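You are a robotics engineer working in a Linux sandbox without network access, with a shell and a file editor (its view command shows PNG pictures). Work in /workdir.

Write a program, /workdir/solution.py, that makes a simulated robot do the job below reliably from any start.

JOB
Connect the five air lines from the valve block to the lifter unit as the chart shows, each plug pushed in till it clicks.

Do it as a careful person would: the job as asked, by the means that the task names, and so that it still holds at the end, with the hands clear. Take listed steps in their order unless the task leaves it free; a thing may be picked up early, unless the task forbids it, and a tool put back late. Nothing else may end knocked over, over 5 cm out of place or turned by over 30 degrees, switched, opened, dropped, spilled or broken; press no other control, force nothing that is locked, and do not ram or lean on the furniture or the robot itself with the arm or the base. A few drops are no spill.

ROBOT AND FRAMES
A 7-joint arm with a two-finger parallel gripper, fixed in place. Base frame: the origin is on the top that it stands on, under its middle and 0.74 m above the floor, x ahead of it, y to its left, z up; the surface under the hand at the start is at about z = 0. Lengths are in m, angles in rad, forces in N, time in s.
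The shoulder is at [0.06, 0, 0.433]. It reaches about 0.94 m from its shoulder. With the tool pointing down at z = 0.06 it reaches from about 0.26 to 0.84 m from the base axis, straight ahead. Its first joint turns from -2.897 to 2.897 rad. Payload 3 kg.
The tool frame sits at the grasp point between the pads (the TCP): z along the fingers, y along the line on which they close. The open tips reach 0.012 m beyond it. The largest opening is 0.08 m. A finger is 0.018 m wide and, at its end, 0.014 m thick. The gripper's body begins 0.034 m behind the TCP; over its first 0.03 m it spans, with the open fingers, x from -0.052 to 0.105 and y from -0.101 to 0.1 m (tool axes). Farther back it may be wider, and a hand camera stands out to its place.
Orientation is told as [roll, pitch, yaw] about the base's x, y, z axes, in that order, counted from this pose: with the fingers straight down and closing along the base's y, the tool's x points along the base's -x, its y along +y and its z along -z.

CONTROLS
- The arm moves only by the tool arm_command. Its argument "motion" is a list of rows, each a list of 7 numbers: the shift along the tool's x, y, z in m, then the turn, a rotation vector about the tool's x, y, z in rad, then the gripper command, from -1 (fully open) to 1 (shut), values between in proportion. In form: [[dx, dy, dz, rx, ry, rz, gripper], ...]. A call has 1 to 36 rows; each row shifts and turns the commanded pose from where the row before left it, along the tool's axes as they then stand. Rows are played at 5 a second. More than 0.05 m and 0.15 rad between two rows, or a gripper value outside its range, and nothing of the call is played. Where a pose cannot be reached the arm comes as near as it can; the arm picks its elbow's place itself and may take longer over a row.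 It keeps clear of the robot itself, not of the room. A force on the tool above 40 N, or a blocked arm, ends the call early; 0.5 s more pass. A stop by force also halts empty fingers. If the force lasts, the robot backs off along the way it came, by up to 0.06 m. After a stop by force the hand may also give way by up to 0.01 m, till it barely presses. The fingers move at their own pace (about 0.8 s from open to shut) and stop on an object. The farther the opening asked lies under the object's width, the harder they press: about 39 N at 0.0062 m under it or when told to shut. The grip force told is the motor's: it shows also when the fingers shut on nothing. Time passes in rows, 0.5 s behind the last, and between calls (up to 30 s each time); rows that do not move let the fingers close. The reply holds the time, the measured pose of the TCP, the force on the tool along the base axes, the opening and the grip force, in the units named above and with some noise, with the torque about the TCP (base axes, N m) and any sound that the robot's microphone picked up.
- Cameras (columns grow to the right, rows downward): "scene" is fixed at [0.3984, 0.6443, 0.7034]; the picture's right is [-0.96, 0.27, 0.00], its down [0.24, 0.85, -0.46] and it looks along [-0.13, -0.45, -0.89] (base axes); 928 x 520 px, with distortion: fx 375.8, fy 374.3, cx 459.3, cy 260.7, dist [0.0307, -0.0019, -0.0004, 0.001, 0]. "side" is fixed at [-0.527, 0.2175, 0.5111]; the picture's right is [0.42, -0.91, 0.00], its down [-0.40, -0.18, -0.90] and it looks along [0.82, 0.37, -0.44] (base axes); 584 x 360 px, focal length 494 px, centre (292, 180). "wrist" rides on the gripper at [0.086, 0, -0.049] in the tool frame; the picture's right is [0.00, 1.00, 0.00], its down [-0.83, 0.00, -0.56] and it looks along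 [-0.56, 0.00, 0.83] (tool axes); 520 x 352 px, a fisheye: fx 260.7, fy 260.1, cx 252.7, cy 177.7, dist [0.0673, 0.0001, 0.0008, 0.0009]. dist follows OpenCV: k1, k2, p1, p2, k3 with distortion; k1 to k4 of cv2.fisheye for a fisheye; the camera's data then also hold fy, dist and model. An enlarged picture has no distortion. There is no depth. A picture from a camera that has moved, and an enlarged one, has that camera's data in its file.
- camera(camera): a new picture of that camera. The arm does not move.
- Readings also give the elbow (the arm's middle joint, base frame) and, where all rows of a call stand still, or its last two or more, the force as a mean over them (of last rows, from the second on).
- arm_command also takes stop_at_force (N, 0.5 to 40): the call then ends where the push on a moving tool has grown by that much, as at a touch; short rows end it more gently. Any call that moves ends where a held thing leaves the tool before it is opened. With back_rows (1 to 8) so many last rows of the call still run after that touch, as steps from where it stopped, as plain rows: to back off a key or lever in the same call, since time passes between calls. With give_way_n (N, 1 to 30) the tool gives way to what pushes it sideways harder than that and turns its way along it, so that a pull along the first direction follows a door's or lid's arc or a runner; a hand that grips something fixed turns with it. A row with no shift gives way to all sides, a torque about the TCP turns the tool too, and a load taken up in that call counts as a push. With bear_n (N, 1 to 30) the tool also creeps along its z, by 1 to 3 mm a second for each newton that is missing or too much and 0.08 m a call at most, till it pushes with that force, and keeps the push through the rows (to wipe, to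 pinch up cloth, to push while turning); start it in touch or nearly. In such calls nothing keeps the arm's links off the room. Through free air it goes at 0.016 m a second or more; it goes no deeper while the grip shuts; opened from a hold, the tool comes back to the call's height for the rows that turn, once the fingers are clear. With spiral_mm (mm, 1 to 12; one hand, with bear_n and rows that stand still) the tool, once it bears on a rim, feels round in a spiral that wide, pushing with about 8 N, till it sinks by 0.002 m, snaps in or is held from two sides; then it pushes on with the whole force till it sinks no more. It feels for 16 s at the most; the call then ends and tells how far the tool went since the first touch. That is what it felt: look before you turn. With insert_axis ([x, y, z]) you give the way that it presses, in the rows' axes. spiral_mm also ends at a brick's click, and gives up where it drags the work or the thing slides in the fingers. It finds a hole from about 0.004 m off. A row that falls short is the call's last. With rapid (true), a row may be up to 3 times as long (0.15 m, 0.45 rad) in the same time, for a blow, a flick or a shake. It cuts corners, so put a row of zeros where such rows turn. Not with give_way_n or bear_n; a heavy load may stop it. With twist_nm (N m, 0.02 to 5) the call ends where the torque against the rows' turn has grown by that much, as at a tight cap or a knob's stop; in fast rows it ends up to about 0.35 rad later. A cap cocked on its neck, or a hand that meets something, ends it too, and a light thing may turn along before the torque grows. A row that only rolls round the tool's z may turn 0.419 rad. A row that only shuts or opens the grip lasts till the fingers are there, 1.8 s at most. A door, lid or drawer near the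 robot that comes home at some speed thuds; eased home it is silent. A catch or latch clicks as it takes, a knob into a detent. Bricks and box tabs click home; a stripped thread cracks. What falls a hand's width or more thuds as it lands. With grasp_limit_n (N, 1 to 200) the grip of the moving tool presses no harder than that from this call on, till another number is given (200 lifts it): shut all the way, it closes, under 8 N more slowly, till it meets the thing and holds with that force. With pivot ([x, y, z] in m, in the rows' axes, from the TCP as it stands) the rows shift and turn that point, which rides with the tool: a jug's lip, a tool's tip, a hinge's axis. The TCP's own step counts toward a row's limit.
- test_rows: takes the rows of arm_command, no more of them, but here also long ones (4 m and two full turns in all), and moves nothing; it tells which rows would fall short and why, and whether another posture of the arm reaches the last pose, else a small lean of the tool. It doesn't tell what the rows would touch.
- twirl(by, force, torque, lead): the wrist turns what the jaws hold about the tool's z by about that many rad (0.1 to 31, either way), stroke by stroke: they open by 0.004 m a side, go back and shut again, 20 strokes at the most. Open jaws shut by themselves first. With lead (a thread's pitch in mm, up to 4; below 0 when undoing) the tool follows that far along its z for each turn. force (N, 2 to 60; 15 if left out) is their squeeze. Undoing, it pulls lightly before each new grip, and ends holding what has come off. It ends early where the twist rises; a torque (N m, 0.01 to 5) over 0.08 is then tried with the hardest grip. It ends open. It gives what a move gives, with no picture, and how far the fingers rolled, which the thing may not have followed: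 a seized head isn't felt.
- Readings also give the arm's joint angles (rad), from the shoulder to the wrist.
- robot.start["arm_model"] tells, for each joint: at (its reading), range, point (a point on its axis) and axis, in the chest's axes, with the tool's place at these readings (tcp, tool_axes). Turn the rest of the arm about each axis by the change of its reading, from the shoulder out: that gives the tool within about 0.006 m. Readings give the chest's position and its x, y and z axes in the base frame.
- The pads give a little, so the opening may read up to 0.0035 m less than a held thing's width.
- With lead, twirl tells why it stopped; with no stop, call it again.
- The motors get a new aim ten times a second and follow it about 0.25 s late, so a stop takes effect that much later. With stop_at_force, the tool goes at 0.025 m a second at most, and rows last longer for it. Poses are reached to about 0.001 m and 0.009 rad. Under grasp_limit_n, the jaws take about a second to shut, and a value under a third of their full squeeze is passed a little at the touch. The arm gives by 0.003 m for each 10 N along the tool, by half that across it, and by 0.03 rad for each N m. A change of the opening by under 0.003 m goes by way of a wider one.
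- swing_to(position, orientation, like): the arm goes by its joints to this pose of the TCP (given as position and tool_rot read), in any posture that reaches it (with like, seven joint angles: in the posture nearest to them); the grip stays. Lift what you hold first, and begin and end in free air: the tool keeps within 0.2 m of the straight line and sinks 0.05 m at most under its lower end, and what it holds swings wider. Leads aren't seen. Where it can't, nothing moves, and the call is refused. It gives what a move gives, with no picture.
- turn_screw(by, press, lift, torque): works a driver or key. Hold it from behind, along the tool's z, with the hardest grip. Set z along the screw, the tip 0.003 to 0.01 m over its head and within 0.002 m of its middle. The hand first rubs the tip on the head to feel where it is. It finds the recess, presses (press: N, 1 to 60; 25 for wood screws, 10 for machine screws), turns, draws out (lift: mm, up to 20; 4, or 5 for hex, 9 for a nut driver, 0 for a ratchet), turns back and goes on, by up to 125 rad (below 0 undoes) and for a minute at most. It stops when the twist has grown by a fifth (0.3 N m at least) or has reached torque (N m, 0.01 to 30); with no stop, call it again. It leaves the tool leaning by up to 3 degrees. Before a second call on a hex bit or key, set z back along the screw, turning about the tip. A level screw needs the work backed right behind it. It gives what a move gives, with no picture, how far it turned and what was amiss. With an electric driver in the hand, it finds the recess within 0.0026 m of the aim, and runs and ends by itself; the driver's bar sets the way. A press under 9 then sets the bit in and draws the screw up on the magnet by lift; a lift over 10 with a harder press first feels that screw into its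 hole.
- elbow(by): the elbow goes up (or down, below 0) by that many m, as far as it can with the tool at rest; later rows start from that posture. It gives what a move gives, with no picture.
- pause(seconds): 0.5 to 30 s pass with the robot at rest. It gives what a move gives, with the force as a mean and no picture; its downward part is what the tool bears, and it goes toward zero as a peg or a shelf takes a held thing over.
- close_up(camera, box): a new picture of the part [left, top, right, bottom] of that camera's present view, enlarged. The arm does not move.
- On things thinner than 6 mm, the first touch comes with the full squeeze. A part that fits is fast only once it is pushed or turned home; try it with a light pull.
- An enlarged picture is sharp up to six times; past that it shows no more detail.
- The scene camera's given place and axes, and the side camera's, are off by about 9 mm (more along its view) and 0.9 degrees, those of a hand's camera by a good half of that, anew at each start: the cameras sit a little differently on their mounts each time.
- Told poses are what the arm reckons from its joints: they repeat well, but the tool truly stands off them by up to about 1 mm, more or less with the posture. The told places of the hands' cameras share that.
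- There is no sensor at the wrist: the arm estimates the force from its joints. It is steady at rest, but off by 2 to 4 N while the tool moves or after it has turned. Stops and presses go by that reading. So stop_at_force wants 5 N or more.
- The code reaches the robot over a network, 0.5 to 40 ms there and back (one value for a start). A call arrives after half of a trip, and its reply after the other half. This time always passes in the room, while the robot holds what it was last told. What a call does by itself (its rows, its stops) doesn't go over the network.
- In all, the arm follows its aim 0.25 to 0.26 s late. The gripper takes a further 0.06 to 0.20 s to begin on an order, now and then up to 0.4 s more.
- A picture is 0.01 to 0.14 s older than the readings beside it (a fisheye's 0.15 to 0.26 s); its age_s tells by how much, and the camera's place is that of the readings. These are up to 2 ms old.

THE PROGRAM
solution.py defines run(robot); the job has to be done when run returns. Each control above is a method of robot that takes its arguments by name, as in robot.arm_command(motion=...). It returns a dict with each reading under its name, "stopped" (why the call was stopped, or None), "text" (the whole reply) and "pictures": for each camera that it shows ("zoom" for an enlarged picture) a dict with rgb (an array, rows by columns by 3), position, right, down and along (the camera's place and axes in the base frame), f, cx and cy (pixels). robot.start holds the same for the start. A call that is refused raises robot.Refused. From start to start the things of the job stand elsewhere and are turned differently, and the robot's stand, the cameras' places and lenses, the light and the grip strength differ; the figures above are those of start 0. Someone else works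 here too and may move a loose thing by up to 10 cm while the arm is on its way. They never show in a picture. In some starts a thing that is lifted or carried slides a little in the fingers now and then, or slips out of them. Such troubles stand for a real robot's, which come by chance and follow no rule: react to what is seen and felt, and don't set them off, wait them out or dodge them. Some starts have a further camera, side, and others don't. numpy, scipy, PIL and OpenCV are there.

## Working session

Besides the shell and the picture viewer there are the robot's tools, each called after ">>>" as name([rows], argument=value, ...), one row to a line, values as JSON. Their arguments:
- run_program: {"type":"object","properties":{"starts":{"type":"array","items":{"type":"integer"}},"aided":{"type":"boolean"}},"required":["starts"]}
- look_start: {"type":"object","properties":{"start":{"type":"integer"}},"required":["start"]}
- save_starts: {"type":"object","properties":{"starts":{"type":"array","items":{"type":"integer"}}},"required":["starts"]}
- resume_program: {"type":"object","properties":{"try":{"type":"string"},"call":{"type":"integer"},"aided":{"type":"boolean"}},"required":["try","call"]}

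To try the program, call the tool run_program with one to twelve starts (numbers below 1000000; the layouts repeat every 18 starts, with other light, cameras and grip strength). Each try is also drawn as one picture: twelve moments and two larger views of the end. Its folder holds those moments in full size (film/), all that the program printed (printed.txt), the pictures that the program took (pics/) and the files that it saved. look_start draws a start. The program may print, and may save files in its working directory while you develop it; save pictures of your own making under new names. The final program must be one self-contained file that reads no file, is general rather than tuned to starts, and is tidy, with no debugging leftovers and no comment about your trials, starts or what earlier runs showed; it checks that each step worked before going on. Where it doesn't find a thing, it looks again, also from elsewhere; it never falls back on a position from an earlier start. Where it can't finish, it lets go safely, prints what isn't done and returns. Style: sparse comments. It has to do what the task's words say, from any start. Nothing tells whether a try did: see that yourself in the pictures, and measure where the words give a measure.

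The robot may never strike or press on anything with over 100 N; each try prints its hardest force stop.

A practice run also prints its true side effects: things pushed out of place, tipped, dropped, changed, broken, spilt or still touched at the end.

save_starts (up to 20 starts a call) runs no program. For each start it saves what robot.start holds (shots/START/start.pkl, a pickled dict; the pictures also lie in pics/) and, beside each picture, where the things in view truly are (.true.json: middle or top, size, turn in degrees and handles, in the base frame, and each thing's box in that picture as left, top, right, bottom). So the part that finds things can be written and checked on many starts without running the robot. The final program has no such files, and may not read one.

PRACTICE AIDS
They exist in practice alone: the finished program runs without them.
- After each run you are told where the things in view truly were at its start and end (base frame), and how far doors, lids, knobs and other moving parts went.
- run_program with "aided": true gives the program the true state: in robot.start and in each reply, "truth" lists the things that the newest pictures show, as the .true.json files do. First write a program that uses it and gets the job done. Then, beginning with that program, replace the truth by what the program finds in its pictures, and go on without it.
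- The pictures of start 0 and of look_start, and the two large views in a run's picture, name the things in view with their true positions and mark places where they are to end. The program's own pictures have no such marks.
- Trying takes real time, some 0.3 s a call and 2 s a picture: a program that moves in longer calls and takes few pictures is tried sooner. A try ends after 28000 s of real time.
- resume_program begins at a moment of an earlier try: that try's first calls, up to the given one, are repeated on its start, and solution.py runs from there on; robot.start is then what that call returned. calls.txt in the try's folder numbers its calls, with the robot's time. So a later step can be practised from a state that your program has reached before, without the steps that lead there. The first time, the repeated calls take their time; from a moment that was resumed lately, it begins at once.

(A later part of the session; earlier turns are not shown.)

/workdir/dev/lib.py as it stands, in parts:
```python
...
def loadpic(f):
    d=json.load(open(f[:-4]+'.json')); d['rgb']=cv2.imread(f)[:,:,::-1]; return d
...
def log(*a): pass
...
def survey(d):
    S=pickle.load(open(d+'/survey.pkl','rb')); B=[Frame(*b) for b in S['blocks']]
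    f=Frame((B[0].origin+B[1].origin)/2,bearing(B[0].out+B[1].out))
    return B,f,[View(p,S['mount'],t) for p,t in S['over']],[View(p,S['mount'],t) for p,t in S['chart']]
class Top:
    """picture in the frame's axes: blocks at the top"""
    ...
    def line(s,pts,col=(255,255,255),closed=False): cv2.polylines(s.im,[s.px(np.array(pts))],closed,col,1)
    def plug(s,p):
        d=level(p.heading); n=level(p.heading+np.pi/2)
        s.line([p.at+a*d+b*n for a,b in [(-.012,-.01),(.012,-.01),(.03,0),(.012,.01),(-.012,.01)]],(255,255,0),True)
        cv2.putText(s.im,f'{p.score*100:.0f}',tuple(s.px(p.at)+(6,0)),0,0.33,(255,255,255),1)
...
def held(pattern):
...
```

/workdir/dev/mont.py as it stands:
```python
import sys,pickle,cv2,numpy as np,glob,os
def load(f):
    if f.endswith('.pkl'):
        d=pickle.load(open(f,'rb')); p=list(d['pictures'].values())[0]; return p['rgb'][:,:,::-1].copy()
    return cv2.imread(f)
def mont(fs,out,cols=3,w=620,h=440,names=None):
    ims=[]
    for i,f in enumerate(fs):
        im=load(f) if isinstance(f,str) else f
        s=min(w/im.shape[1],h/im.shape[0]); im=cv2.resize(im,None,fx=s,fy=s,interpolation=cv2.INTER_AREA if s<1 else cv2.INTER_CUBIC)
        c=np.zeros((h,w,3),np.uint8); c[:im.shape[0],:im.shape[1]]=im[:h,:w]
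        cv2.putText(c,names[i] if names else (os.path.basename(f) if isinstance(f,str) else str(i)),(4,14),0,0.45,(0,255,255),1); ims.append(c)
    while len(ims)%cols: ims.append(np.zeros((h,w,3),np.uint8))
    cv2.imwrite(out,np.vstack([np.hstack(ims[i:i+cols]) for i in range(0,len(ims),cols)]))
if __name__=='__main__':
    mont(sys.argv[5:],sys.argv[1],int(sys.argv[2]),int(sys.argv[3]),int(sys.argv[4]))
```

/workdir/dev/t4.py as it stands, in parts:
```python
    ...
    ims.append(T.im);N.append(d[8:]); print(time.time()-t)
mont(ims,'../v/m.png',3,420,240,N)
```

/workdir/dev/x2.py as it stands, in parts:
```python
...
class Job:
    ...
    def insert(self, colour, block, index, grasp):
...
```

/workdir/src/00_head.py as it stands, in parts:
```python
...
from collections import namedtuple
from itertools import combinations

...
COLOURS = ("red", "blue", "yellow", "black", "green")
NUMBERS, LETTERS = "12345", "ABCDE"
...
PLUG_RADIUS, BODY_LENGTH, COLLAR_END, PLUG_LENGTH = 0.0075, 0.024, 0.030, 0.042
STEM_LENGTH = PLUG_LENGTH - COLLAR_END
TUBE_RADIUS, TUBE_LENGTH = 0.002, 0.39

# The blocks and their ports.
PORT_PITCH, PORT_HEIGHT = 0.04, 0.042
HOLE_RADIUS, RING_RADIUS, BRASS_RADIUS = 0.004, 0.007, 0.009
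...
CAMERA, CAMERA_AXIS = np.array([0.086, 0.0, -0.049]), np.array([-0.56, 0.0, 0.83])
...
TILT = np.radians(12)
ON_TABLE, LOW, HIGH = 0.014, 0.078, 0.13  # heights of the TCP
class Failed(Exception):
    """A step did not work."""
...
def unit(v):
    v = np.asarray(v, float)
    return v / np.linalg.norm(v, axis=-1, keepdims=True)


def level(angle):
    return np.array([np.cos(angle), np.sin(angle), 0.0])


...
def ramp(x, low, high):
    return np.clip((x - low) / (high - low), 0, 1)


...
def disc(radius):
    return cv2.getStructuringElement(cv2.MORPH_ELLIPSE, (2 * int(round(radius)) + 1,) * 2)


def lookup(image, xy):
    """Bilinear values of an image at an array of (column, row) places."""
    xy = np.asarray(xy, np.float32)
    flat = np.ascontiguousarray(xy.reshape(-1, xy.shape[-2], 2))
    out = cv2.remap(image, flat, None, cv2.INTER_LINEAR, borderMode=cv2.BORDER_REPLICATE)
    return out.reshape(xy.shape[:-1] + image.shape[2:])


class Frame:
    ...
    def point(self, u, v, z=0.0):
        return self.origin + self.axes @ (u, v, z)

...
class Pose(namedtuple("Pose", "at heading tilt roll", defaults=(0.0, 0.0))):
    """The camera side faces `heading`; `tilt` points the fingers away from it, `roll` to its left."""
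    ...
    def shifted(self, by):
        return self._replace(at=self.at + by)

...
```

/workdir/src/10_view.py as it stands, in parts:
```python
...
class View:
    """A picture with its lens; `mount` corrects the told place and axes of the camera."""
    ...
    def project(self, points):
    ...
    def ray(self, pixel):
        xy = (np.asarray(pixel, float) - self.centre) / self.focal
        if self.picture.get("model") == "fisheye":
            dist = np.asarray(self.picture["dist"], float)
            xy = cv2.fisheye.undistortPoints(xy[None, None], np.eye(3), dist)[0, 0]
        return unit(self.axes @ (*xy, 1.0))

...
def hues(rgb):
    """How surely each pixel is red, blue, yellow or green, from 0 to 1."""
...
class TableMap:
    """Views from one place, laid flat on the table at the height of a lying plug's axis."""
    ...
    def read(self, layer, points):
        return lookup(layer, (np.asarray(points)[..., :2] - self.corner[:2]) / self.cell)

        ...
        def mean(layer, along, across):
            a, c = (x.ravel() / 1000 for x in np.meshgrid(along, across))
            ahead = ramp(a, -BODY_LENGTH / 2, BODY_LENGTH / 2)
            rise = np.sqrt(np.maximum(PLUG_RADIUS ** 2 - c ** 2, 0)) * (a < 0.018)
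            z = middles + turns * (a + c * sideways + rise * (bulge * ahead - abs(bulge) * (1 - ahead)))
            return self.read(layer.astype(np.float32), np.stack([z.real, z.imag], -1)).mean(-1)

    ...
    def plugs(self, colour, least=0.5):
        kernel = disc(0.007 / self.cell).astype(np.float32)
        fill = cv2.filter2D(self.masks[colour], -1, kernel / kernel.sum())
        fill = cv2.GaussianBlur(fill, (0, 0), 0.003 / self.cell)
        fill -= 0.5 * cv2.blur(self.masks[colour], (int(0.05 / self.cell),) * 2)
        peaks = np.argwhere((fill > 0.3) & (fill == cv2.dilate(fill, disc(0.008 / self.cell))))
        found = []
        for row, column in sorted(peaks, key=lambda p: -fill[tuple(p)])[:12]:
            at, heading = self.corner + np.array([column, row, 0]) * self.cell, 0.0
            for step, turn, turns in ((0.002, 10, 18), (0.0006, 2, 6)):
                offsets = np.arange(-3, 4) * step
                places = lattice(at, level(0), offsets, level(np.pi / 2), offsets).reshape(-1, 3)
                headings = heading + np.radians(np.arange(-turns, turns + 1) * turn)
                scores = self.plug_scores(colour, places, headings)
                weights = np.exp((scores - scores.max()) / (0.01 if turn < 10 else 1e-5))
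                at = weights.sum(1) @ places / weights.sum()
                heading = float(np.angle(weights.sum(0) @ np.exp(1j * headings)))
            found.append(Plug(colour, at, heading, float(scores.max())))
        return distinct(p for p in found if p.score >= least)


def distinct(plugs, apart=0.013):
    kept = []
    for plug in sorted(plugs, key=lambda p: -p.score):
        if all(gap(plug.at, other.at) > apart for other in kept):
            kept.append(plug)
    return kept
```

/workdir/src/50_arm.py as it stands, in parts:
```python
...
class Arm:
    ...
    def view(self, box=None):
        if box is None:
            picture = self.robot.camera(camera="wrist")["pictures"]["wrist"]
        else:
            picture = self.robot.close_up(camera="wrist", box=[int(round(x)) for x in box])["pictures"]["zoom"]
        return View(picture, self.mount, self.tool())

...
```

View /workdir/v/m.png

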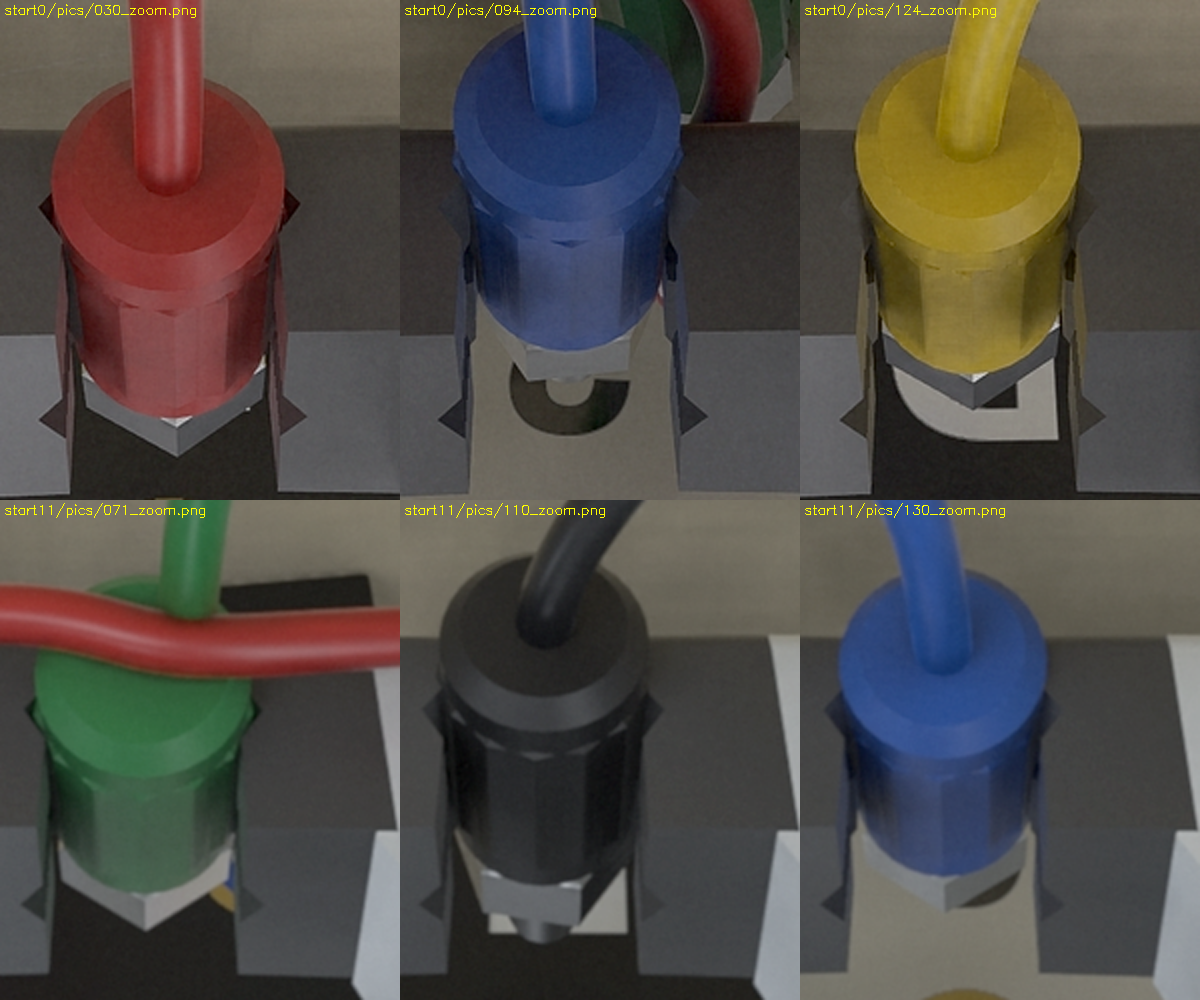

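```bash
cd /workdir && cat > src/30_grip.py <<'E'
# ---------------------------------------------------------------- the plug in the fingers

class Grip(namedtuple("Grip", "rear tilt fit", defaults=(0.0,))):
    """A held plug: the middle of its rear face in tool axes, and the hand's tilt that makes it level."""

    @property
    def axes(self):
        """Along the plug, across it and up, as rows in tool axes."""
        c, s = np.cos(self.tilt), np.sin(self.tilt)
        return np.array([[-c, 0, s], [0, 1, 0], [-s, 0, -c]])

    def pose(self, rear, heading):
        """The pose that holds the plug level, with its rear face at that place and turned to `heading`."""
        pose = Pose(rear, heading, self.tilt)
        return pose.shifted(-pose.axes @ self.rear)


USUAL_GRIP = Grip((-GRASP_FROM_REAR, 0, PLUG_RADIUS - ON_TABLE) @ Grip(None, TILT).axes, TILT)


def measure_grip(view, colour):
    """Fit the rims at both ends of the held plug's body to a close view of the fingers."""
    at, axes = view.tool
    root = np.sqrt(view.rgb)
    paint = -root.mean(-1) if colour == "black" else np.ptp(root, axis=-1)

    def rim(image, rears, tilt, ahead, radius, spread, width):
        along, across, up = Grip(None, tilt).axes @ axes.T
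        angles = np.radians(np.linspace(-spread, spread, 36))
        spokes = np.outer(np.sin(angles), across) + np.outer(np.cos(angles), up)
        middles = (at + rears @ axes.T + ahead * along)[:, None]
        inner, outer = (lookup(image, view.project(middles + spokes * (radius + k * width))) for k in (-1, 1))
        return inner - outer

    def rear_fit(image, rears, tilt, width):
        steps = [np.linalg.norm(rim(image, rears, tilt, *circle, width), axis=-1) for circle in REAR_RIMS]
        outer, inner = (np.mean(step / (step + 0.8), axis=-1) for step in steps)
        return 0.75 * outer + 0.25 * inner

    def front_fit(image, rears, tilt, width):
        step = rim(image, rears, tilt, *FRONT_RIM, width)
        return np.mean(step / (abs(step) + 2), axis=-1)

    sight = unit(USUAL_GRIP.rear - CAMERA)
    ways = np.array([sight, [0, 1, 0], np.cross(sight, [0, 1, 0])])
    rear, tilt = USUAL_GRIP.rear, TILT
    for spans, counts, turn, width in (((12, 3, 9), (13, 13, 37), 26, 5e-4), ((4, 0.6, 0.9), (17, 7, 10), 5, 3e-4),
                                       ((1, 0.2, 0.2), (11, 5, 5), 2, 2e-4)):
        blur = width * view.focal[0] / 0.1 / 2
        offsets = np.meshgrid(*(np.linspace(-s, s, n) / 1000 for s, n in zip(spans, counts)))
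        rears = rear + np.stack(offsets, -1).reshape(-1, 3) @ ways
        fits = rear_fit(cv2.GaussianBlur(root, (0, 0), blur), rears, tilt, width)
        rear, soft = rears[fits.argmax()], cv2.GaussianBlur(paint, (0, 0), blur)
        tilts = tilt + np.radians(np.linspace(-turn, turn, 41))
        fronts = [front_fit(soft, rear[None], t, width)[0] for t in tilts]
        tilt, before = tilts[np.argmax(fronts)], tilt
        rear = rear + REAR_RIMS[0][0] * (Grip(None, before).axes[0] - Grip(None, tilt).axes[0])
    log("grip fit", fits.max(), max(fronts))
    return Grip(rear, float(tilt), float(min(fits.max(), max(fronts))))


E
python - <<'E'
s=open('/workdir/src/00_head.py').read()
s=s.replace("TUBE_RADIUS, TUBE_LENGTH = 0.002, 0.39","""TUBE_RADIUS, TUBE_LENGTH = 0.002, 0.39
GRASP_FROM_REAR = 0.009
# Its circular edges: distance from the rear face, radius, and the half arc (degrees) that the hand camera sees.
REAR_RIMS, FRONT_RIM = ((0.002, 0.0075, 175), (0.0, 0.0058, 110)), (0.024, 0.0074, 45)""")
open('/workdir/src/00_head.py','w').write(s)
E
cd dev; cat > t5.py <<'E'
from lib import *
import lib
H=held(sys.argv[1] if len(sys.argv)>1 else '../runs/009_*'); ims=[]; N=[]
for f,v,c,t in H:
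    L=[]; lib.log=lambda *a:L.append(a)
    t0=time.time(); g=measure_grip(v,c); at,ax=v.tool
    U=USUAL_GRIP.axes; mid=g.rear+0.021*g.axes[0]; tm=(t['centre']-at)@ax
    d=ax@g.axes[0]
    print(f[8:-9].replace('/pics',''),c[:3],'est',(U@mid)*1000,'err',(U@(mid-tm))*1000,'tilt %.1f true %d'%(np.degrees(np.arccos(d[2])),t['tilt']),np.array(L[-1][1:]),'%.2f'%(time.time()-t0))
    im=cv2.resize((255*(v.rgb[:,:,::-1]/255)**0.75).astype(np.uint8),None,fx=2,fy=2)
    for a,r,sp in (*REAR_RIMS,FRONT_RIM):
        A=np.radians(np.linspace(-sp,sp,24)); P=at+(g.rear+a*g.axes[0]+r*(np.outer(np.sin(A),g.axes[1])+np.outer(np.cos(A),g.axes[2])))@ax.T
        for x,y in v.project(P): cv2.circle(im,(int(2*x+1),int(2*y+1)),1,(255,255,0),-1)
    ims.append(im[180:700,340:700]); N.append(f[12:-9].replace('/pics',''))
k=[int(x) for x in sys.argv[2].split(',')] if len(sys.argv)>2 else range(min(12,len(ims)))
mont([ims[i] for i in k],'../v/m.png',4,300,433,[N[i] for i in k])
E
python t5.py '../runs/009_*' 0,2,3,4,7,8,9,10
```

```text
009_start0/030 red est [13.208 -0.4   -7.848] err [ 4.195 -0.766 -1.588] tilt 89.2 true 91 [0.623 0.541] 0.17
009_start0/050 red est [13.904  0.    -8.536] err [ 3.511 -0.277 -1.531] tilt 90.4 true 90 [0.617 0.479] 0.15
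009_start0/094 blu est [ 12.801  -0.5   -11.938] err [ 3.555 -0.176 -1.522] tilt 90.5 true 90 [0.588 0.503] 0.14
009_start0/124 yel est [ 14.977  -0.3   -11.129] err [ 4.126 -0.617 -2.266] tilt 91.4 true 89 [0.627 0.635] 0.16
009_start0/143 yel est [ 13.026  -0.4   -11.627] err [ 2.837 -0.597 -1.931] tilt 93.0 true 87 [0.63 0.54] 0.15
009_start11/032 red est [13.338 -1.9   -8.971] err [ 2.928 -1.2   -1.685] tilt 90.9 true 89 [0.615 0.529] 0.15
009_start11/051 red est [13.278 -1.7   -8.393] err [ 2.764 -1.366 -0.709] tilt 91.8 true 89 [0.596 0.423] 0.15
009_start11/071 gre est [ 24.899  -1.1   -12.029] err [15.513 -0.941 -5.374] tilt 112.3 true 91 [0.542 0.232] 0.14
009_start11/090 gre est [17.384 -1.9   -8.982] err [ 3.063 -1.453 -1.016] tilt 90.3 true 90 [0.57  0.312] 0.16
009_start11/110 bla est [16.915 -2.4   -9.838] err [ 6.811 -2.102 -2.843] tilt 114.3 true 97 [0.517 0.482] 0.13
009_start11/130 blu est [ 14.587  -2.    -10.806] err [ 2.343 -1.095 -1.83 ] tilt 89.4 true 91 [0.602 0.443] 0.17
009_start11/152 blu est [12.888 -1.8   -8.418] err [ 2.38  -1.278 -1.732] tilt 91.4 true 89 [0.604 0.527] 0.16
```

View /workdir/v/m.png

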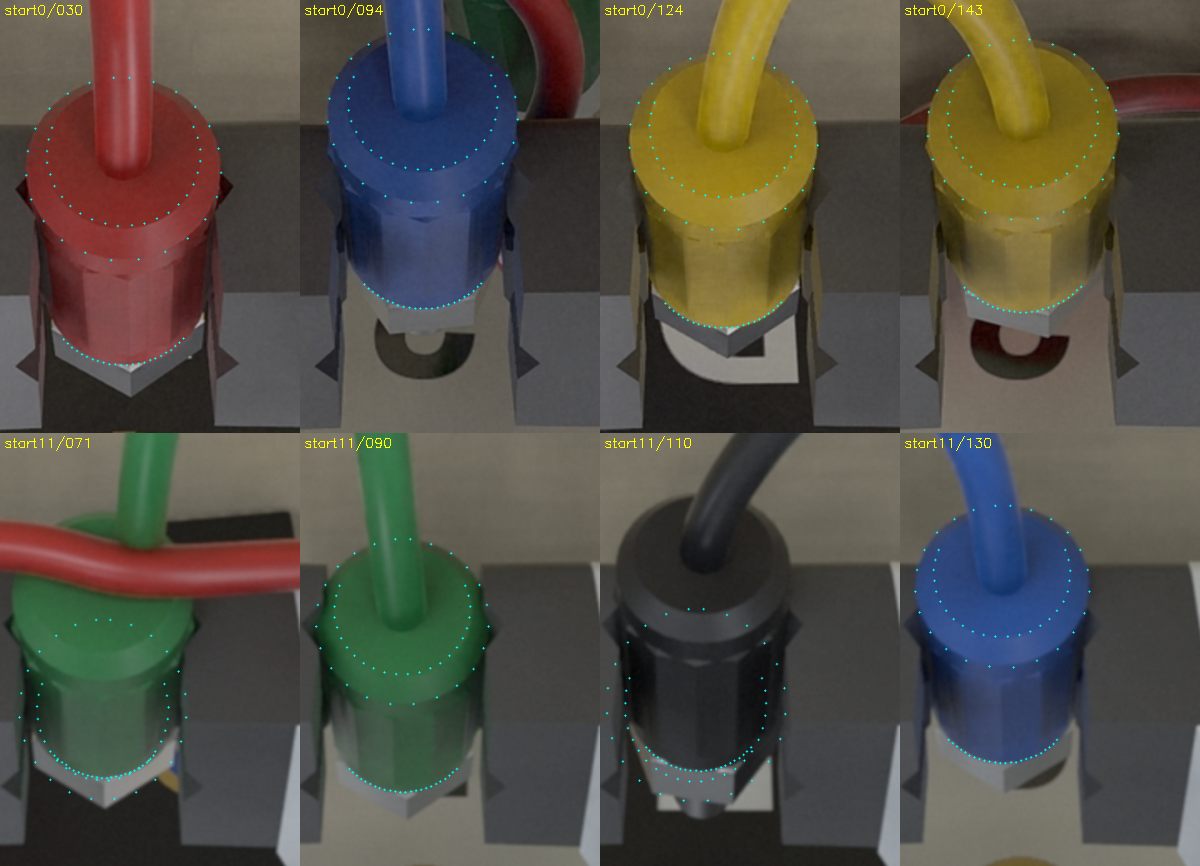

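```bash
cd /workdir && python - <<'E'
s=open('/workdir/src/30_grip.py').read()
old=s[s.index('def measure_grip'):]
new='''def measure_grip(view, colour):
    """Fit the rims at both ends of the held plug's body to a close view of the fingers."""
    at, axes = view.tool
    root = np.sqrt(view.rgb)
    paint = -root.mean(-1) if colour == "black" else np.ptp(root, axis=-1)

    def rim_fit(image, rears, tilt, width, ahead, radius, arc, outline):
        along, across, up = Grip(None, tilt).axes @ axes.T
        angles = np.radians(np.linspace(*arc, 28))
        spokes = np.outer(np.sin(angles), across) + np.outer(np.cos(angles), up)
        middles = (at + rears @ axes.T + ahead * along)[:, None]
        inner, outer = (lookup(image, view.project(middles + spokes * (radius + k * width))) for k in (-1, 1))
        step = (inner - outer)[..., 3] if outline else np.linalg.norm((inner - outer)[..., :3], axis=-1)
        return np.mean(step / (abs(step) + 1), axis=-1)

    sight = unit(USUAL_GRIP.rear - CAMERA)
    ways = np.array([sight, [0, 1, 0], np.cross(sight, [0, 1, 0])])
    grip = USUAL_GRIP
    for spans, counts, turn, width in (((12, 3, 9), (7, 7, 25), 24, 6e-4), ((4, 0.8, 0.9), (11, 7, 7), 5, 3e-4),
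                                       ((1, 0.2, 0.3), (9, 5, 7), 1.6, 2e-4)):
        image = cv2.GaussianBlur(np.dstack([root, paint]), (0, 0), 5 * width * view.focal[0])
        offsets = np.meshgrid(*(np.linspace(-s, s, n) / 1000 for s, n in zip(spans, counts)))
        rears = grip.rear + np.stack(offsets, -1).reshape(-1, 3) @ ways
        tilts = grip.tilt + np.radians(np.linspace(-turn, turn, 17))
        fits = np.array([sum(weight * rim_fit(image, rears, tilt, width, *rim) for weight, *rim in RIMS)
                         for tilt in tilts])
        t, r = np.unravel_index(fits.argmax(), fits.shape)
        grip = Grip(rears[r], float(tilts[t]), float(fits[t, r]))
    return grip


'''
s=s.replace(old,new)
s=s.replace("def measure_grip",'''# The body's circular edges: weight, distance from the rear face, radius, arc from the top, whether it is outline.
RIMS = ((0.4, 0.0019, 0.00725, (-175, 175), False), (0.2, 0.0, 0.0056, (-100, 100), False),
        (0.1, 0.0019, 0.00725, (120, 240), True), (0.3, 0.0232, 0.00715, (-45, 45), True))


def measure_grip''').replace("TILT)\n\n\n# The body","TILT)\n\n# The body")
open('/workdir/src/30_grip.py','w').write(s)
s=open('/workdir/src/00_head.py').read()
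s=s[:s.index("# Its circular")]+s[s.index("\n# The blocks and"):]
open('/workdir/src/00_head.py','w').write(s)
E
cd dev; sed -i 's/np.array(L\[-1\]\[1:\])/round(g.fit,2)/; s/for a,r,sp in (\*REAR_RIMS,FRONT_RIM)/for _,a,r,sp,_ in RIMS/; s/np.linspace(-sp,sp,24)/np.linspace(*sp,24)/; s/np.arccos(d\[2\])/np.arccos(-d[2])/' t5.py; python t5.py '../runs/009_*' 0,2,3,4,7,8,9,10
python - <<'E'
from lib import *
ims=[]
for s in (1,3,4,8,9):
    B,f,O,C=survey(f'../runs/010_start{s}'); ims+=[C[0].rgb[:,:,::-1].astype(np.uint8)]
ims+=[C[1].rgb[:,:,::-1].astype(np.uint8)]
mont(ims,'../v/m.png',3,360,360)
E
```

```text
009_start0/030 red est [16.01  -0.167 -7.644] err [ 6.998 -0.533 -1.385] tilt 69.0 true 91 0.55 0.68
009_start0/050 red est [10.969 -0.1   -7.03 ] err [ 0.576 -0.377 -0.024] tilt 89.6 true 90 0.57 0.70
009_start0/094 blu est [ 6.093 -0.467 -8.928] err [-3.153 -0.142  1.488] tilt 83.0 true 90 0.48 0.69
009_start0/124 yel est [ 2.411 -0.533 -6.189] err [-8.439 -0.85   2.674] tilt 78.9 true 89 0.55 0.68
009_start0/143 yel est [ 10.514  -0.433 -10.238] err [ 0.325 -0.631 -0.543] tilt 87.0 true 87 0.6 0.69
009_start11/032 red est [ 2.013 -1.833 -4.669] err [-8.397 -1.133  2.618] tilt 81.5 true 89 0.52 0.65
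009_start11/051 red est [ 3.423 -1.733 -4.684] err [-7.091 -1.399  3.   ] tilt 81.5 true 89 0.46 0.65
009_start11/071 gre est [11.713 -1.    -7.536] err [ 2.327 -0.841 -0.881] tilt 68.1 true 91 0.44 0.66
009_start11/090 gre est [10.362 -1.833 -6.254] err [-3.958 -1.386  1.712] tilt 85.7 true 90 0.45 0.67
009_start11/110 bla est [10.121 -1.833 -8.019] err [ 0.018 -1.535 -1.024] tilt 96.6 true 97 0.59 0.66
009_start11/130 blu est [ 4.459 -1.833 -6.807] err [-7.785 -0.928  2.169] tilt 83.1 true 91 0.49 0.68
009_start11/152 blu est [ 2.333 -1.733 -4.435] err [-8.175 -1.211  2.251] tilt 81.5 true 89 0.51 0.68
```

View /workdir/v/m.png

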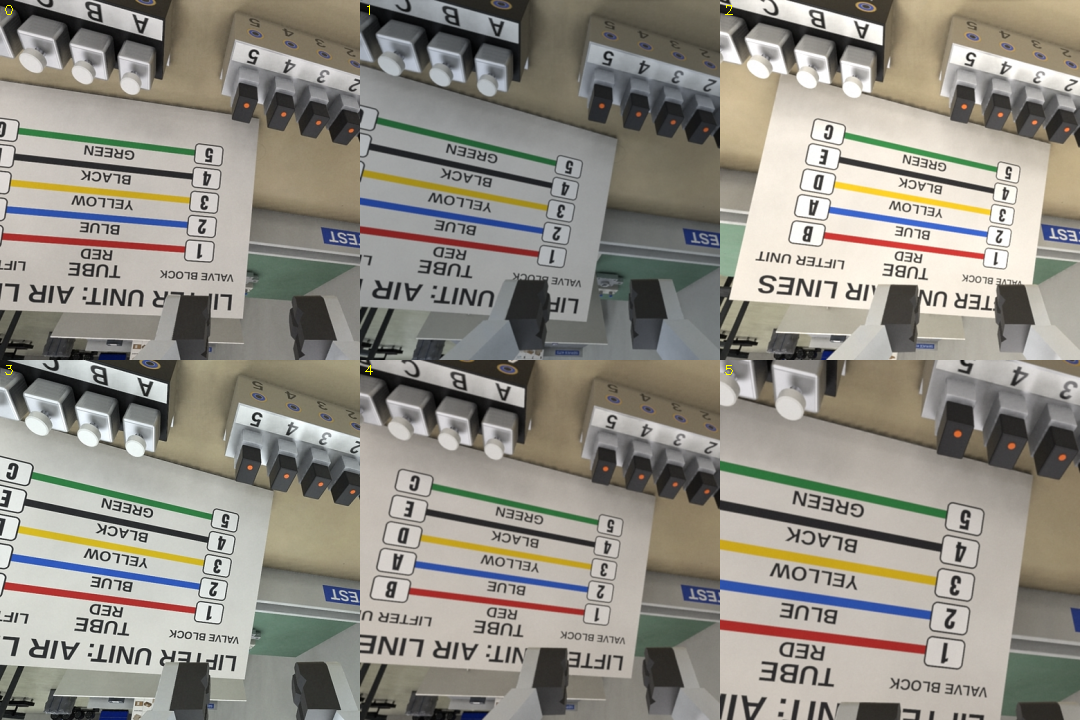

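```bash
cd /workdir && python - <<'E'
s=open('/workdir/src/30_grip.py').read()
old=s[s.index('def measure_grip'):]
new='''def measure_grip(view, colour):
    """Fit the rims at both ends of the held plug's body to a close view of the fingers."""
    at, axes = view.tool
    root = np.sqrt(view.rgb)
    layers = np.dstack([root, -root.mean(-1) if colour == "black" else np.ptp(root, axis=-1)])
    sight = unit(USUAL_GRIP.rear - CAMERA)
    ways = np.array([sight, [0, 1, 0], np.cross(sight, [0, 1, 0])]) / 1000

    def fits(guesses, width):
        image = cv2.GaussianBlur(layers, (0, 0), 5 * width * view.focal[0])
        rears = (USUAL_GRIP.rear + guesses[..., :3] @ ways)[..., None, :]
        tilts = (TILT + np.radians(guesses[..., 3]))[..., None, None]
        along = np.cos(tilts) * [-1, 0, 0] + np.sin(tilts) * [0, 0, 1]
        up, total = np.cross(along, [0, 1, 0]), 0
        for weight, ahead, radius, arc, outline in RIMS:
            angles = np.radians(np.linspace(*arc, 28))[:, None]
            spokes = np.sin(angles) * [0, 1, 0] + np.cos(angles) * up
            rims = (rears + ahead * along + spokes * r for r in (radius - width, radius + width))
            step = np.subtract(*(lookup(image, view.project(at + rim @ axes.T)) for rim in rims))
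            step = step[..., 3] if outline else np.linalg.norm(step[..., :3], axis=-1)
            total = total + weight * np.mean(step / (abs(step) + 1), axis=-1)
        return total

    # A guess: mm along the line of sight, sideways and across it, and degrees of pitch.
    spans = (np.linspace(-s, s, n) for s, n in ((12, 9), (3, 7), (9, 23), (24, 13)))
    grid = np.stack(np.meshgrid(*spans), -1).reshape(-1, 4)
    grid = grid[np.argsort(-fits(grid, 0.0006))]
    seeds = np.concatenate([grid[np.unique(grid[:, k], return_index=True)[1]] for k in (0, 3)])
    noise = np.random.default_rng(0)
    for size in np.geomspace(1, 0.15, 9):
        guesses = seeds[:, None] + size * noise.normal(0, (1.5, 0.3, 0.5, 2.5), (len(seeds), 70, 4))
        guesses[:, 0] = seeds
        scores = fits(guesses, 0.00018 + 0.0002 * size)
        seeds = guesses[range(len(seeds)), scores.argmax(1)]
    best = seeds[scores.max(1).argmax()]
    return Grip(USUAL_GRIP.rear + best[:3] @ ways, TILT + np.radians(best[3]), float(scores.max()))


'''
s=s.replace(old,new)
open('/workdir/src/30_grip.py','w').write(s)
E
cat > src/25_chart.py <<'E'
# ---------------------------------------------------------------- the chart

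def oval(x, y, wide, high, first, last):
    angles = np.radians(np.linspace(first, last, 14))
    return list(zip(x + wide * np.cos(angles), y - high * np.sin(angles)))


# Strokes of the signs in a box 10 wide and 10 high, y downward.
STROKES = {"1": [[(1, 2.5), (5, 0), (5, 10)], [(0, 10), (10, 10)]],
           "2": [oval(5, 2.6, 4.6, 2.6, 175, -35) + [(1, 8.3), (0, 10), (10, 10)]],
           "3": [oval(5, 2.4, 4.4, 2.4, 165, -95), oval(5, 7.4, 5, 2.6, 95, -170)],
           "4": [[(7.6, 10), (7.6, 0), (0, 7.5), (10, 7.5)]],
           "5": [[(9, 0), (1.3, 0), (0.7, 4.8)] + oval(5, 6.8, 5, 3.2, 135, -160)],
           "A": [[(0, 10), (5, 0), (10, 10)], [(1.6, 7), (8.4, 7)]],
           "B": [[(0, 0)] + oval(6, 2.4, 3.3, 2.4, 90, -90) + [(0, 4.8)] + oval(6.3, 7.4, 3.7, 2.6, 90, -90)
                 + [(0, 10), (0, 0)]],
           "C": [oval(5.4, 5, 5.4, 5, 35, 328)],
           "D": [[(0, 0)] + oval(4.5, 5, 5.5, 5, 90, -90) + [(0, 10), (0, 0)]],
           "E": [[(10, 0), (0, 0), (0, 10), (10, 10)], [(0, 4.9), (9, 4.9)]]}


def squared_off(ink):
    """The sign in the middle of a patch of ink, stretched to a common size and contrast."""
    count, labels, boxes, _ = cv2.connectedComponentsWithStats((ink > 0.5).astype(np.uint8))
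    inner = np.setdiff1d(np.arange(1, count), np.r_[labels[0], labels[-1], labels[:, 0], labels[:, -1]])
    if not len(inner):
        raise Failed("a sign is hidden")
    x, y, wide, high, _ = boxes[inner[boxes[inner, 4].argmax()]]
    sign = cv2.resize(ink[y:y + high, x:x + wide], (24, 32), interpolation=cv2.INTER_AREA)
    sign = cv2.GaussianBlur(sign, (0, 0), 1.2).ravel()
    return unit(sign - sign.mean())


def read_signs(patches, alphabet):
    """Which sign of the alphabet each of five dark-on-light patches shows, and the worst likeness."""
    drawn = [cv2.polylines(np.zeros((160, 130), np.float32), [np.int32(np.array(s) * (7, 10) + 30) for s in STROKES[c]],
                           False, 1, 17) for c in alphabet]
    inks = [ramp(p, np.percentile(p, 80), np.percentile(p, 4) - 1).astype(np.float32) for p in patches]
    likeness = np.array([[squared_off(ink) @ squared_off(sign) for sign in drawn] for ink in inks])
    rows, signs = linear_sum_assignment(-likeness)
    return [alphabet[k] for k in signs], likeness[rows, signs].min()


def straight_bars(mask):
    """The two ends of each long, straight strip in a mask."""
    count, labels, boxes, _ = cv2.connectedComponentsWithStats((mask > 0.4).astype(np.uint8))
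    bars = []
    for label in (k for k in range(1, count) if boxes[k, 4] > 40):
        pixels = np.argwhere(labels == label)[:, ::-1]
        middle = pixels.mean(0)
        _, (long, short), (way, _) = np.linalg.svd(pixels - middle, full_matrices=False)
        along = (pixels - middle) @ way
        if long > 14 * short and np.ptp(along) > 45:
            bars.append(middle + np.outer([along.min(), along.max()], way))
    return bars


def chart_bars(view):
    """Left and right ends of the chart's four coloured bars, from the top one down."""
    def rightward(bar):
        return bar if np.cross(view.ray(bar[0]), view.ray(bar[1]))[2] < 0 else bar[::-1]

    def mismatch(bars):
        ends = np.array(bars)
        spans = ends[:, 1] - ends[:, 0]
        return (np.ptp(spans, axis=0).sum() + 0.5 * np.ptp(ends.mean(1), axis=0).sum()) / np.linalg.norm(spans.mean(0))

    found = {colour: [rightward(bar) for bar in straight_bars(mask)] for colour, mask in hues(view.rgb).items()}
    bars = min(product(*found.values()), key=mismatch, default=None)
    if bars is None or mismatch(bars) > 1.2:
        raise Failed("the chart is not in sight")
    return dict(sorted(zip(found, bars), key=lambda item: -view.ray(item[1].mean(0))[2]))


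def read_chart(view):
    """For each colour, the number at the left end of its bar and the letter at the right end."""
    bars, grey = chart_bars(view), view.rgb.mean(-1)
    ends = np.concatenate(list(bars.values()))

    def patch(sheet, xs, ys):
        return lookup(grey, cv2.perspectiveTransform(np.stack(np.meshgrid(xs, ys), -1), sheet))

    layouts = []
    for black in range(5):
        places = np.array([(x, row) for row in range(5) if row != black for x in (0.0, 1.0)])
        sheet, _ = cv2.findHomography(places, ends)
        if sheet is not None:
            bar, paper = patch(sheet, np.linspace(0.05, 0.95, 30), [black, black + 0.22])
            miss = abs(cv2.perspectiveTransform(ends[None], np.linalg.inv(sheet)) - places).max()
            layouts.append((np.percentile(bar, 90) / np.median(paper) + 2 * miss, black, sheet))
    flaw, black, sheet = min(layouts, default=(1, 0, None))
    if flaw > 0.8:
        raise Failed("the chart's black bar is not in sight")
    colours = list(bars)
    colours.insert(black, "black")
    columns = []
    for x, alphabet in ((-0.085, NUMBERS), (1.085, LETTERS)):
        patches = [patch(sheet, x + np.linspace(-0.07, 0.07, 70), row + np.linspace(-0.37, 0.37, 70)) for row in range(5)]
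        signs, likeness = read_signs(patches, alphabet)
        log("signs", signs, likeness, flaw)
        if likeness < 0.6:
            raise Failed("the chart is not legible")
        columns.append(signs)
    return dict(zip(colours, zip(*columns)))


E
sed -i 's/from itertools import combinations/from itertools import combinations, permutations, product/' src/00_head.py
cd dev; python t5.py '../runs/009_*' 0; cat > t6.py <<'E'
from lib import *
import lib
lib.log=print; ims=[]
rs=lib.read_signs
def spy(p,a): ims.append(np.dstack([np.hstack(p)]*3).astype(np.uint8)); return rs(p,a)
lib.read_signs=spy
for s in (1,2,3,4,5,8,9):
    B,f,O,C=survey(f'../runs/010_start{s}')
    try: print(s,read_chart(C[0]))
    except Failed as e: print(s,e)
for f in ('../runs/009_start11/pics/010_wrist.png','../runs/009_start0/pics/009_wrist.png','../runs/008_start11/pics/009_wrist.png'):
    try: print({k:v.round().ravel() for k,v in chart_bars(View(loadpic(f))).items()})
    except Failed as e: print(e)
mont(ims,'../v/m.png',2,350,70,['']*len(ims))
E
python t6.py
```

```text
009_start0/030 red est [10.189 -0.434 -6.382] err [ 1.176 -0.8   -0.122] tilt 90.5 true 91 0.6 0.86
009_start0/050 red est [11.174 -0.045 -7.117] err [ 0.781 -0.321 -0.111] tilt 89.7 true 90 0.58 0.76
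009_start0/094 blu est [ 10.301  -0.551 -10.468] err [ 1.055 -0.227 -0.052] tilt 89.4 true 90 0.56 0.76
009_start0/124 yel est [12.069 -0.308 -9.594] err [ 1.218 -0.625 -0.732] tilt 88.5 true 89 0.64 0.76
009_start0/143 yel est [ 10.165  -0.452 -10.112] err [-0.023 -0.649 -0.416] tilt 86.9 true 87 0.61 0.78
009_start11/032 red est [10.121 -1.894 -7.366] err [-0.289 -1.194 -0.08 ] tilt 89.0 true 89 0.6 0.79
009_start11/051 red est [10.529 -1.734 -7.017] err [ 0.016 -1.4    0.667] tilt 88.1 true 89 0.56 0.83
009_start11/071 gre est [11.694 -1.043 -7.5  ] err [ 2.308 -0.883 -0.845] tilt 68.3 true 91 0.45 0.79
009_start11/090 gre est [13.916 -1.813 -7.385] err [-0.405 -1.366  0.581] tilt 89.2 true 90 0.48 0.79
009_start11/110 bla est [ 9.896 -1.814 -7.92 ] err [-0.207 -1.516 -0.924] tilt 96.5 true 97 0.59 0.76
009_start11/130 blu est [12.329 -1.969 -9.504] err [ 0.085 -1.064 -0.527] tilt 90.8 true 91 0.55 0.78
009_start11/152 blu est [10.307 -1.824 -7.06 ] err [-0.201 -1.302 -0.375] tilt 88.5 true 89 0.58 0.78
signs ['1', '2', '3', '4', '5'] 0.14996207360924166 0.2352485064051093
1 the chart is not legible
signs ['1', '2', '3', '4', '5'] 0.17800121932597884 0.22609772462181588
2 the chart is not legible
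signs ['1', '2', '3', '4', '5'] 0.18226521857236042 0.2673299412121546
3 the chart is not legible
signs ['1', '2', '3', '4', '5'] 0.08600185707030003 0.23991196935453796
4 the chart is not legible
signs ['1', '2', '3', '4', '5'] 0.1779238655082105 0.2473689636875145
5 the chart is not legible
signs ['1', '2', '3', '4', '5'] 0.19735640302995808 0.23033685450882158
8 the chart is not legible
signs ['1', '2', '3', '4', '5'] 0.174910868896848 0.2281027053950786
9 the chart is not legible
{'red': array([277., 265., 143., 212.]), 'blue': array([285., 246., 151., 191.]), 'yellow': array([292., 225., 162., 170.]), 'green': array([307., 187., 180., 129.])}
{'red': array([269., 264., 131., 217.]), 'blue': array([276., 243., 138., 196.]), 'yellow': array([283., 222., 146., 175.]), 'green': array([295., 181., 162., 135.])}
{'red': array([390., 203., 254., 204.]), 'blue': array([394., 183., 253., 184.]), 'yellow': array([396., 163., 254., 162.]), 'green': array([343., 116., 259., 115.])}
```

View /workdir/v/m.png

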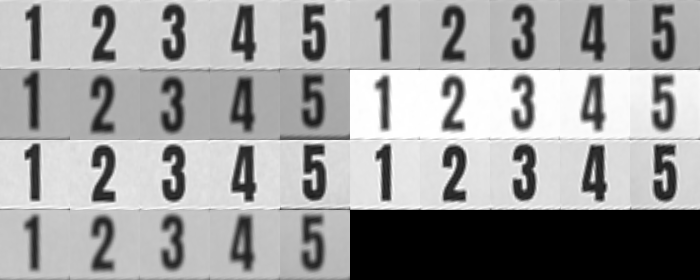

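```bash
cd /workdir && python - <<'E'
s=open('/workdir/src/25_chart.py').read()
s=s.replace('"1": [[(1, 2.5), (5, 0), (5, 10)], [(0, 10), (10, 10)]]','"1": [[(2, 2.7), (6, 0), (6, 10)]]')
s=s.replace('''    count, labels, boxes, _ = cv2.connectedComponentsWithStats((ink > 0.5).astype(np.uint8))
    inner = np.setdiff1d(np.arange(1, count), np.r_[labels[0], labels[-1], labels[:, 0], labels[:, -1]])
    if not len(inner):
        raise Failed("a sign is hidden")
    x, y, wide, high, _ = boxes[inner[boxes[inner, 4].argmax()]]
''','''    blots = cv2.connectedComponentsWithStats((ink > 0.5).astype(np.uint8))[2][1:]
    blots = blots[(blots[:, 2] < 0.85 * ink.shape[1]) & (blots[:, 3] < ink.shape[0])]
    if not len(blots):
        raise Failed("a sign is hidden")
    x, y, wide, high, _ = blots[blots[:, 4].argmax()]
''')
open('/workdir/src/25_chart.py','w').write(s)
s=open('/workdir/src/10_view.py').read()
s=s.replace('''        return distinct(p for p in found if p.score >= least)
''','''        return distinct(p for p in found if p.score >= least)

    def trace(self, plug):
        """Points along the tube that leaves a plug, TRACE_STEP apart, as far as it can be followed."""
        own = self.masks[plug.colour]
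        gain = cv2.GaussianBlur(np.maximum(own, 0.45 * self.lines), (0, 0), 0.0012 / self.cell) - 0.3
        bends = np.radians(np.linspace(-24, 24, 9))
        paths = np.array([[complex(*(plug.at - BODY_LENGTH / 2 * level(plug.heading))[:2])]])
        ways, scores, best, top = np.array([plug.heading + np.pi]), np.zeros(1), paths[0], 0.0
        for _ in range(int(TUBE_LENGTH / TRACE_STEP)):
            ways = np.add.outer(ways, bends)
            tips = paths[:, -1:] + TRACE_STEP * np.exp(1j * ways)
            scores = (scores[:, None] + self.read(gain, np.dstack([tips.real, tips.imag])) - 3 * bends ** 2).ravel()
            tips, ways, order = tips.ravel(), ways.ravel(), np.argsort(-scores)
            states = np.round(np.column_stack([tips.real / 0.0015, tips.imag / 0.0015, ways / 0.15]))[order]
            keep = order[np.sort(np.unique(states, axis=0, return_index=True)[1])[:60]]
            paths, ways, scores = np.column_stack([paths[keep // len(bends)], tips[keep]]), ways[keep], scores[keep]
            if scores[0] > top:
                best, top = paths[0], scores[0]
        return np.column_stack([best.real, best.imag, np.full(len(best), PLUG_RADIUS)])

    def lying_on(self, tube, colour):
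        """The colours of the lines that cross over a tube."""
        fine = np.linspace(tube[:-1], tube[1:], 4).reshape(-1, 3) if len(tube) > 1 else tube
        hidden = self.read(cv2.dilate(self.masks[colour], disc(0.001 / self.cell)), fine) < 0.95
        return {c for c in COLOURS if c != colour and (hidden & (self.read(self.masks[c], fine) > 0.7)).any()}
''')
open('/workdir/src/10_view.py','w').write(s)
s=open('/workdir/src/00_head.py').read()
s=s.replace("TUBE_RADIUS, TUBE_LENGTH = 0.002, 0.39","TUBE_RADIUS, TUBE_LENGTH, TRACE_STEP = 0.002, 0.44, 0.005")
open('/workdir/src/00_head.py','w').write(s)
E
cd dev; python t6.py | cut -c1-150 | head -21; cat > t4.py <<'E'
from lib import *
ims=[];N=[]
for d in sorted(glob.glob('../runs/010_*/survey.pkl')):
    d=d[:-11]; B,f,O,C=survey(d); t=time.time()
    m=TableMap(O,f.point(0,0.2),0.48,0.0012,B); P=[p for c in COLOURS for p in m.plugs(c,0.5)]
    T=Top(m,f,0.0015); o=d[12:]
    for p in P:
        T.plug(p); tube=m.trace(p); T.line(tube)
        mates=[q for q in P if q.colour==p.colour and q is not p]
        L=np.argmin(np.linalg.norm(tube-(mates[0].at-0.012*level(mates[0].heading)),axis=1))*5 if mates else 0
        a=np.unwrap(np.arctan2(*np.diff(tube,axis=0).T[1::-1]))
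        o+=f" | {p.colour[:3]} {L} {np.degrees(a[-1]-a[0]):.0f} {','.join(c[:3] for c in m.lying_on(tube,p.colour))}"
    ims.append(T.im);N.append(d[8:]); print(o,round(time.time()-t,1))
mont([ims[i] for i in (0,3,5,6)],'../v/m.png',2,560,320,[N[i] for i in (0,3,5,6)])
E
python t4.py
```

```text
signs ['1', '2', '3', '4', '5'] 0.6830409481860173 0.2352485064051093
1 a sign is hidden
signs ['1', '2', '3', '4', '5'] 0.6577257886994164 0.22609772462181588
signs ['B', 'A', 'D', 'E', 'C'] 0.6049405021186169 0.22609772462181588
2 {'red': ('1', 'B'), 'blue': ('2', 'A'), 'yellow': ('3', 'D'), 'black': ('4', 'E'), 'green': ('5', 'C')}
signs ['1', '2', '3', '4', '5'] 0.691403597062554 0.2673299412121546
3 a sign is hidden
signs ['1', '2', '3', '4', '5'] 0.7499939118424032 0.23991196935453796
signs ['B', 'A', 'D', 'E', 'C'] 0.5616879236738197 0.23991196935453796
4 the chart is not legible
signs ['1', '2', '3', '4', '5'] 0.6567130209390741 0.2473689636875145
5 a sign is hidden
signs ['1', '2', '3', '4', '5'] 0.6684366423578914 0.23033685450882158
signs ['E', 'A', 'B', 'D', 'C'] -0.0005033623771504708 0.23033685450882158
8 the chart is not legible
signs ['1', '2', '3', '4', '5'] 0.6892498049409963 0.2281027053950786
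signs ['B', 'A', 'D', 'E', 'C'] 0.5934756231783958 0.2281027053950786
9 the chart is not legible
{'red': array([277., 265., 143., 212.]), 'blue': array([285., 246., 151., 191.]), 'yellow': array([292., 225., 162., 170.]), 'green': array([307., 187
{'red': array([269., 264., 131., 217.]), 'blue': array([276., 243., 138., 196.]), 'yellow': array([283., 222., 146., 175.]), 'green': array([295., 181
{'red': array([390., 203., 254., 204.]), 'blue': array([394., 183., 253., 184.]), 'yellow': array([396., 163., 254., 162.]), 'green': array([343., 116
start1 | red 395 -180  | red 395 174  | blu 400 -180 bla | blu 400 180 bla | yel 390 186 gre | yel 390 -174 gre | bla 390 156 blu | bla 390 -198 blu | gre 390 -162 yel | gre 395 198 yel 1.0
start2 | red 395 186 bla | red 395 -186 bla | blu 395 168  | blu 395 -198  | bla 395 168 red | bla 395 -204 red 0.9
start3 | red 395 -174  | red 395 180  | blu 390 174  | blu 390 -180  | yel 395 180  | yel 395 -168  | bla 390 180  | bla 390 -186  | gre 390 192  | gre 390 -168  1.0
start4 | red 395 180 bla | red 395 -174 bla | blu 390 156  | blu 390 -198  | yel 390 -156  | yel 390 186  | bla 395 -192 red | bla 395 180 red | gre 390 -162 yel | gre 390 198 yel 1.1
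start5 | red 395 174  | red 395 -180  | yel 0 210  | bla 390 168  | bla 390 -192  | gre 390 186  | gre 390 -168  0.9
start8 | red 395 -174  | red 395 180  | blu 390 150  | blu 395 -192  | yel 395 180 gre | yel 390 -156 gre | bla 390 -168  | bla 390 186  | gre 395 186 yel | gre 395 -180 yel 1.0
start9 | red 395 -174 gre | red 395 186 gre | blu 400 -180 bla | blu 395 180 bla | yel 390 198  | yel 390 -162  | bla 390 174  | bla 390 -174  | gre 395 186  | gre 395 -168  1.0
```

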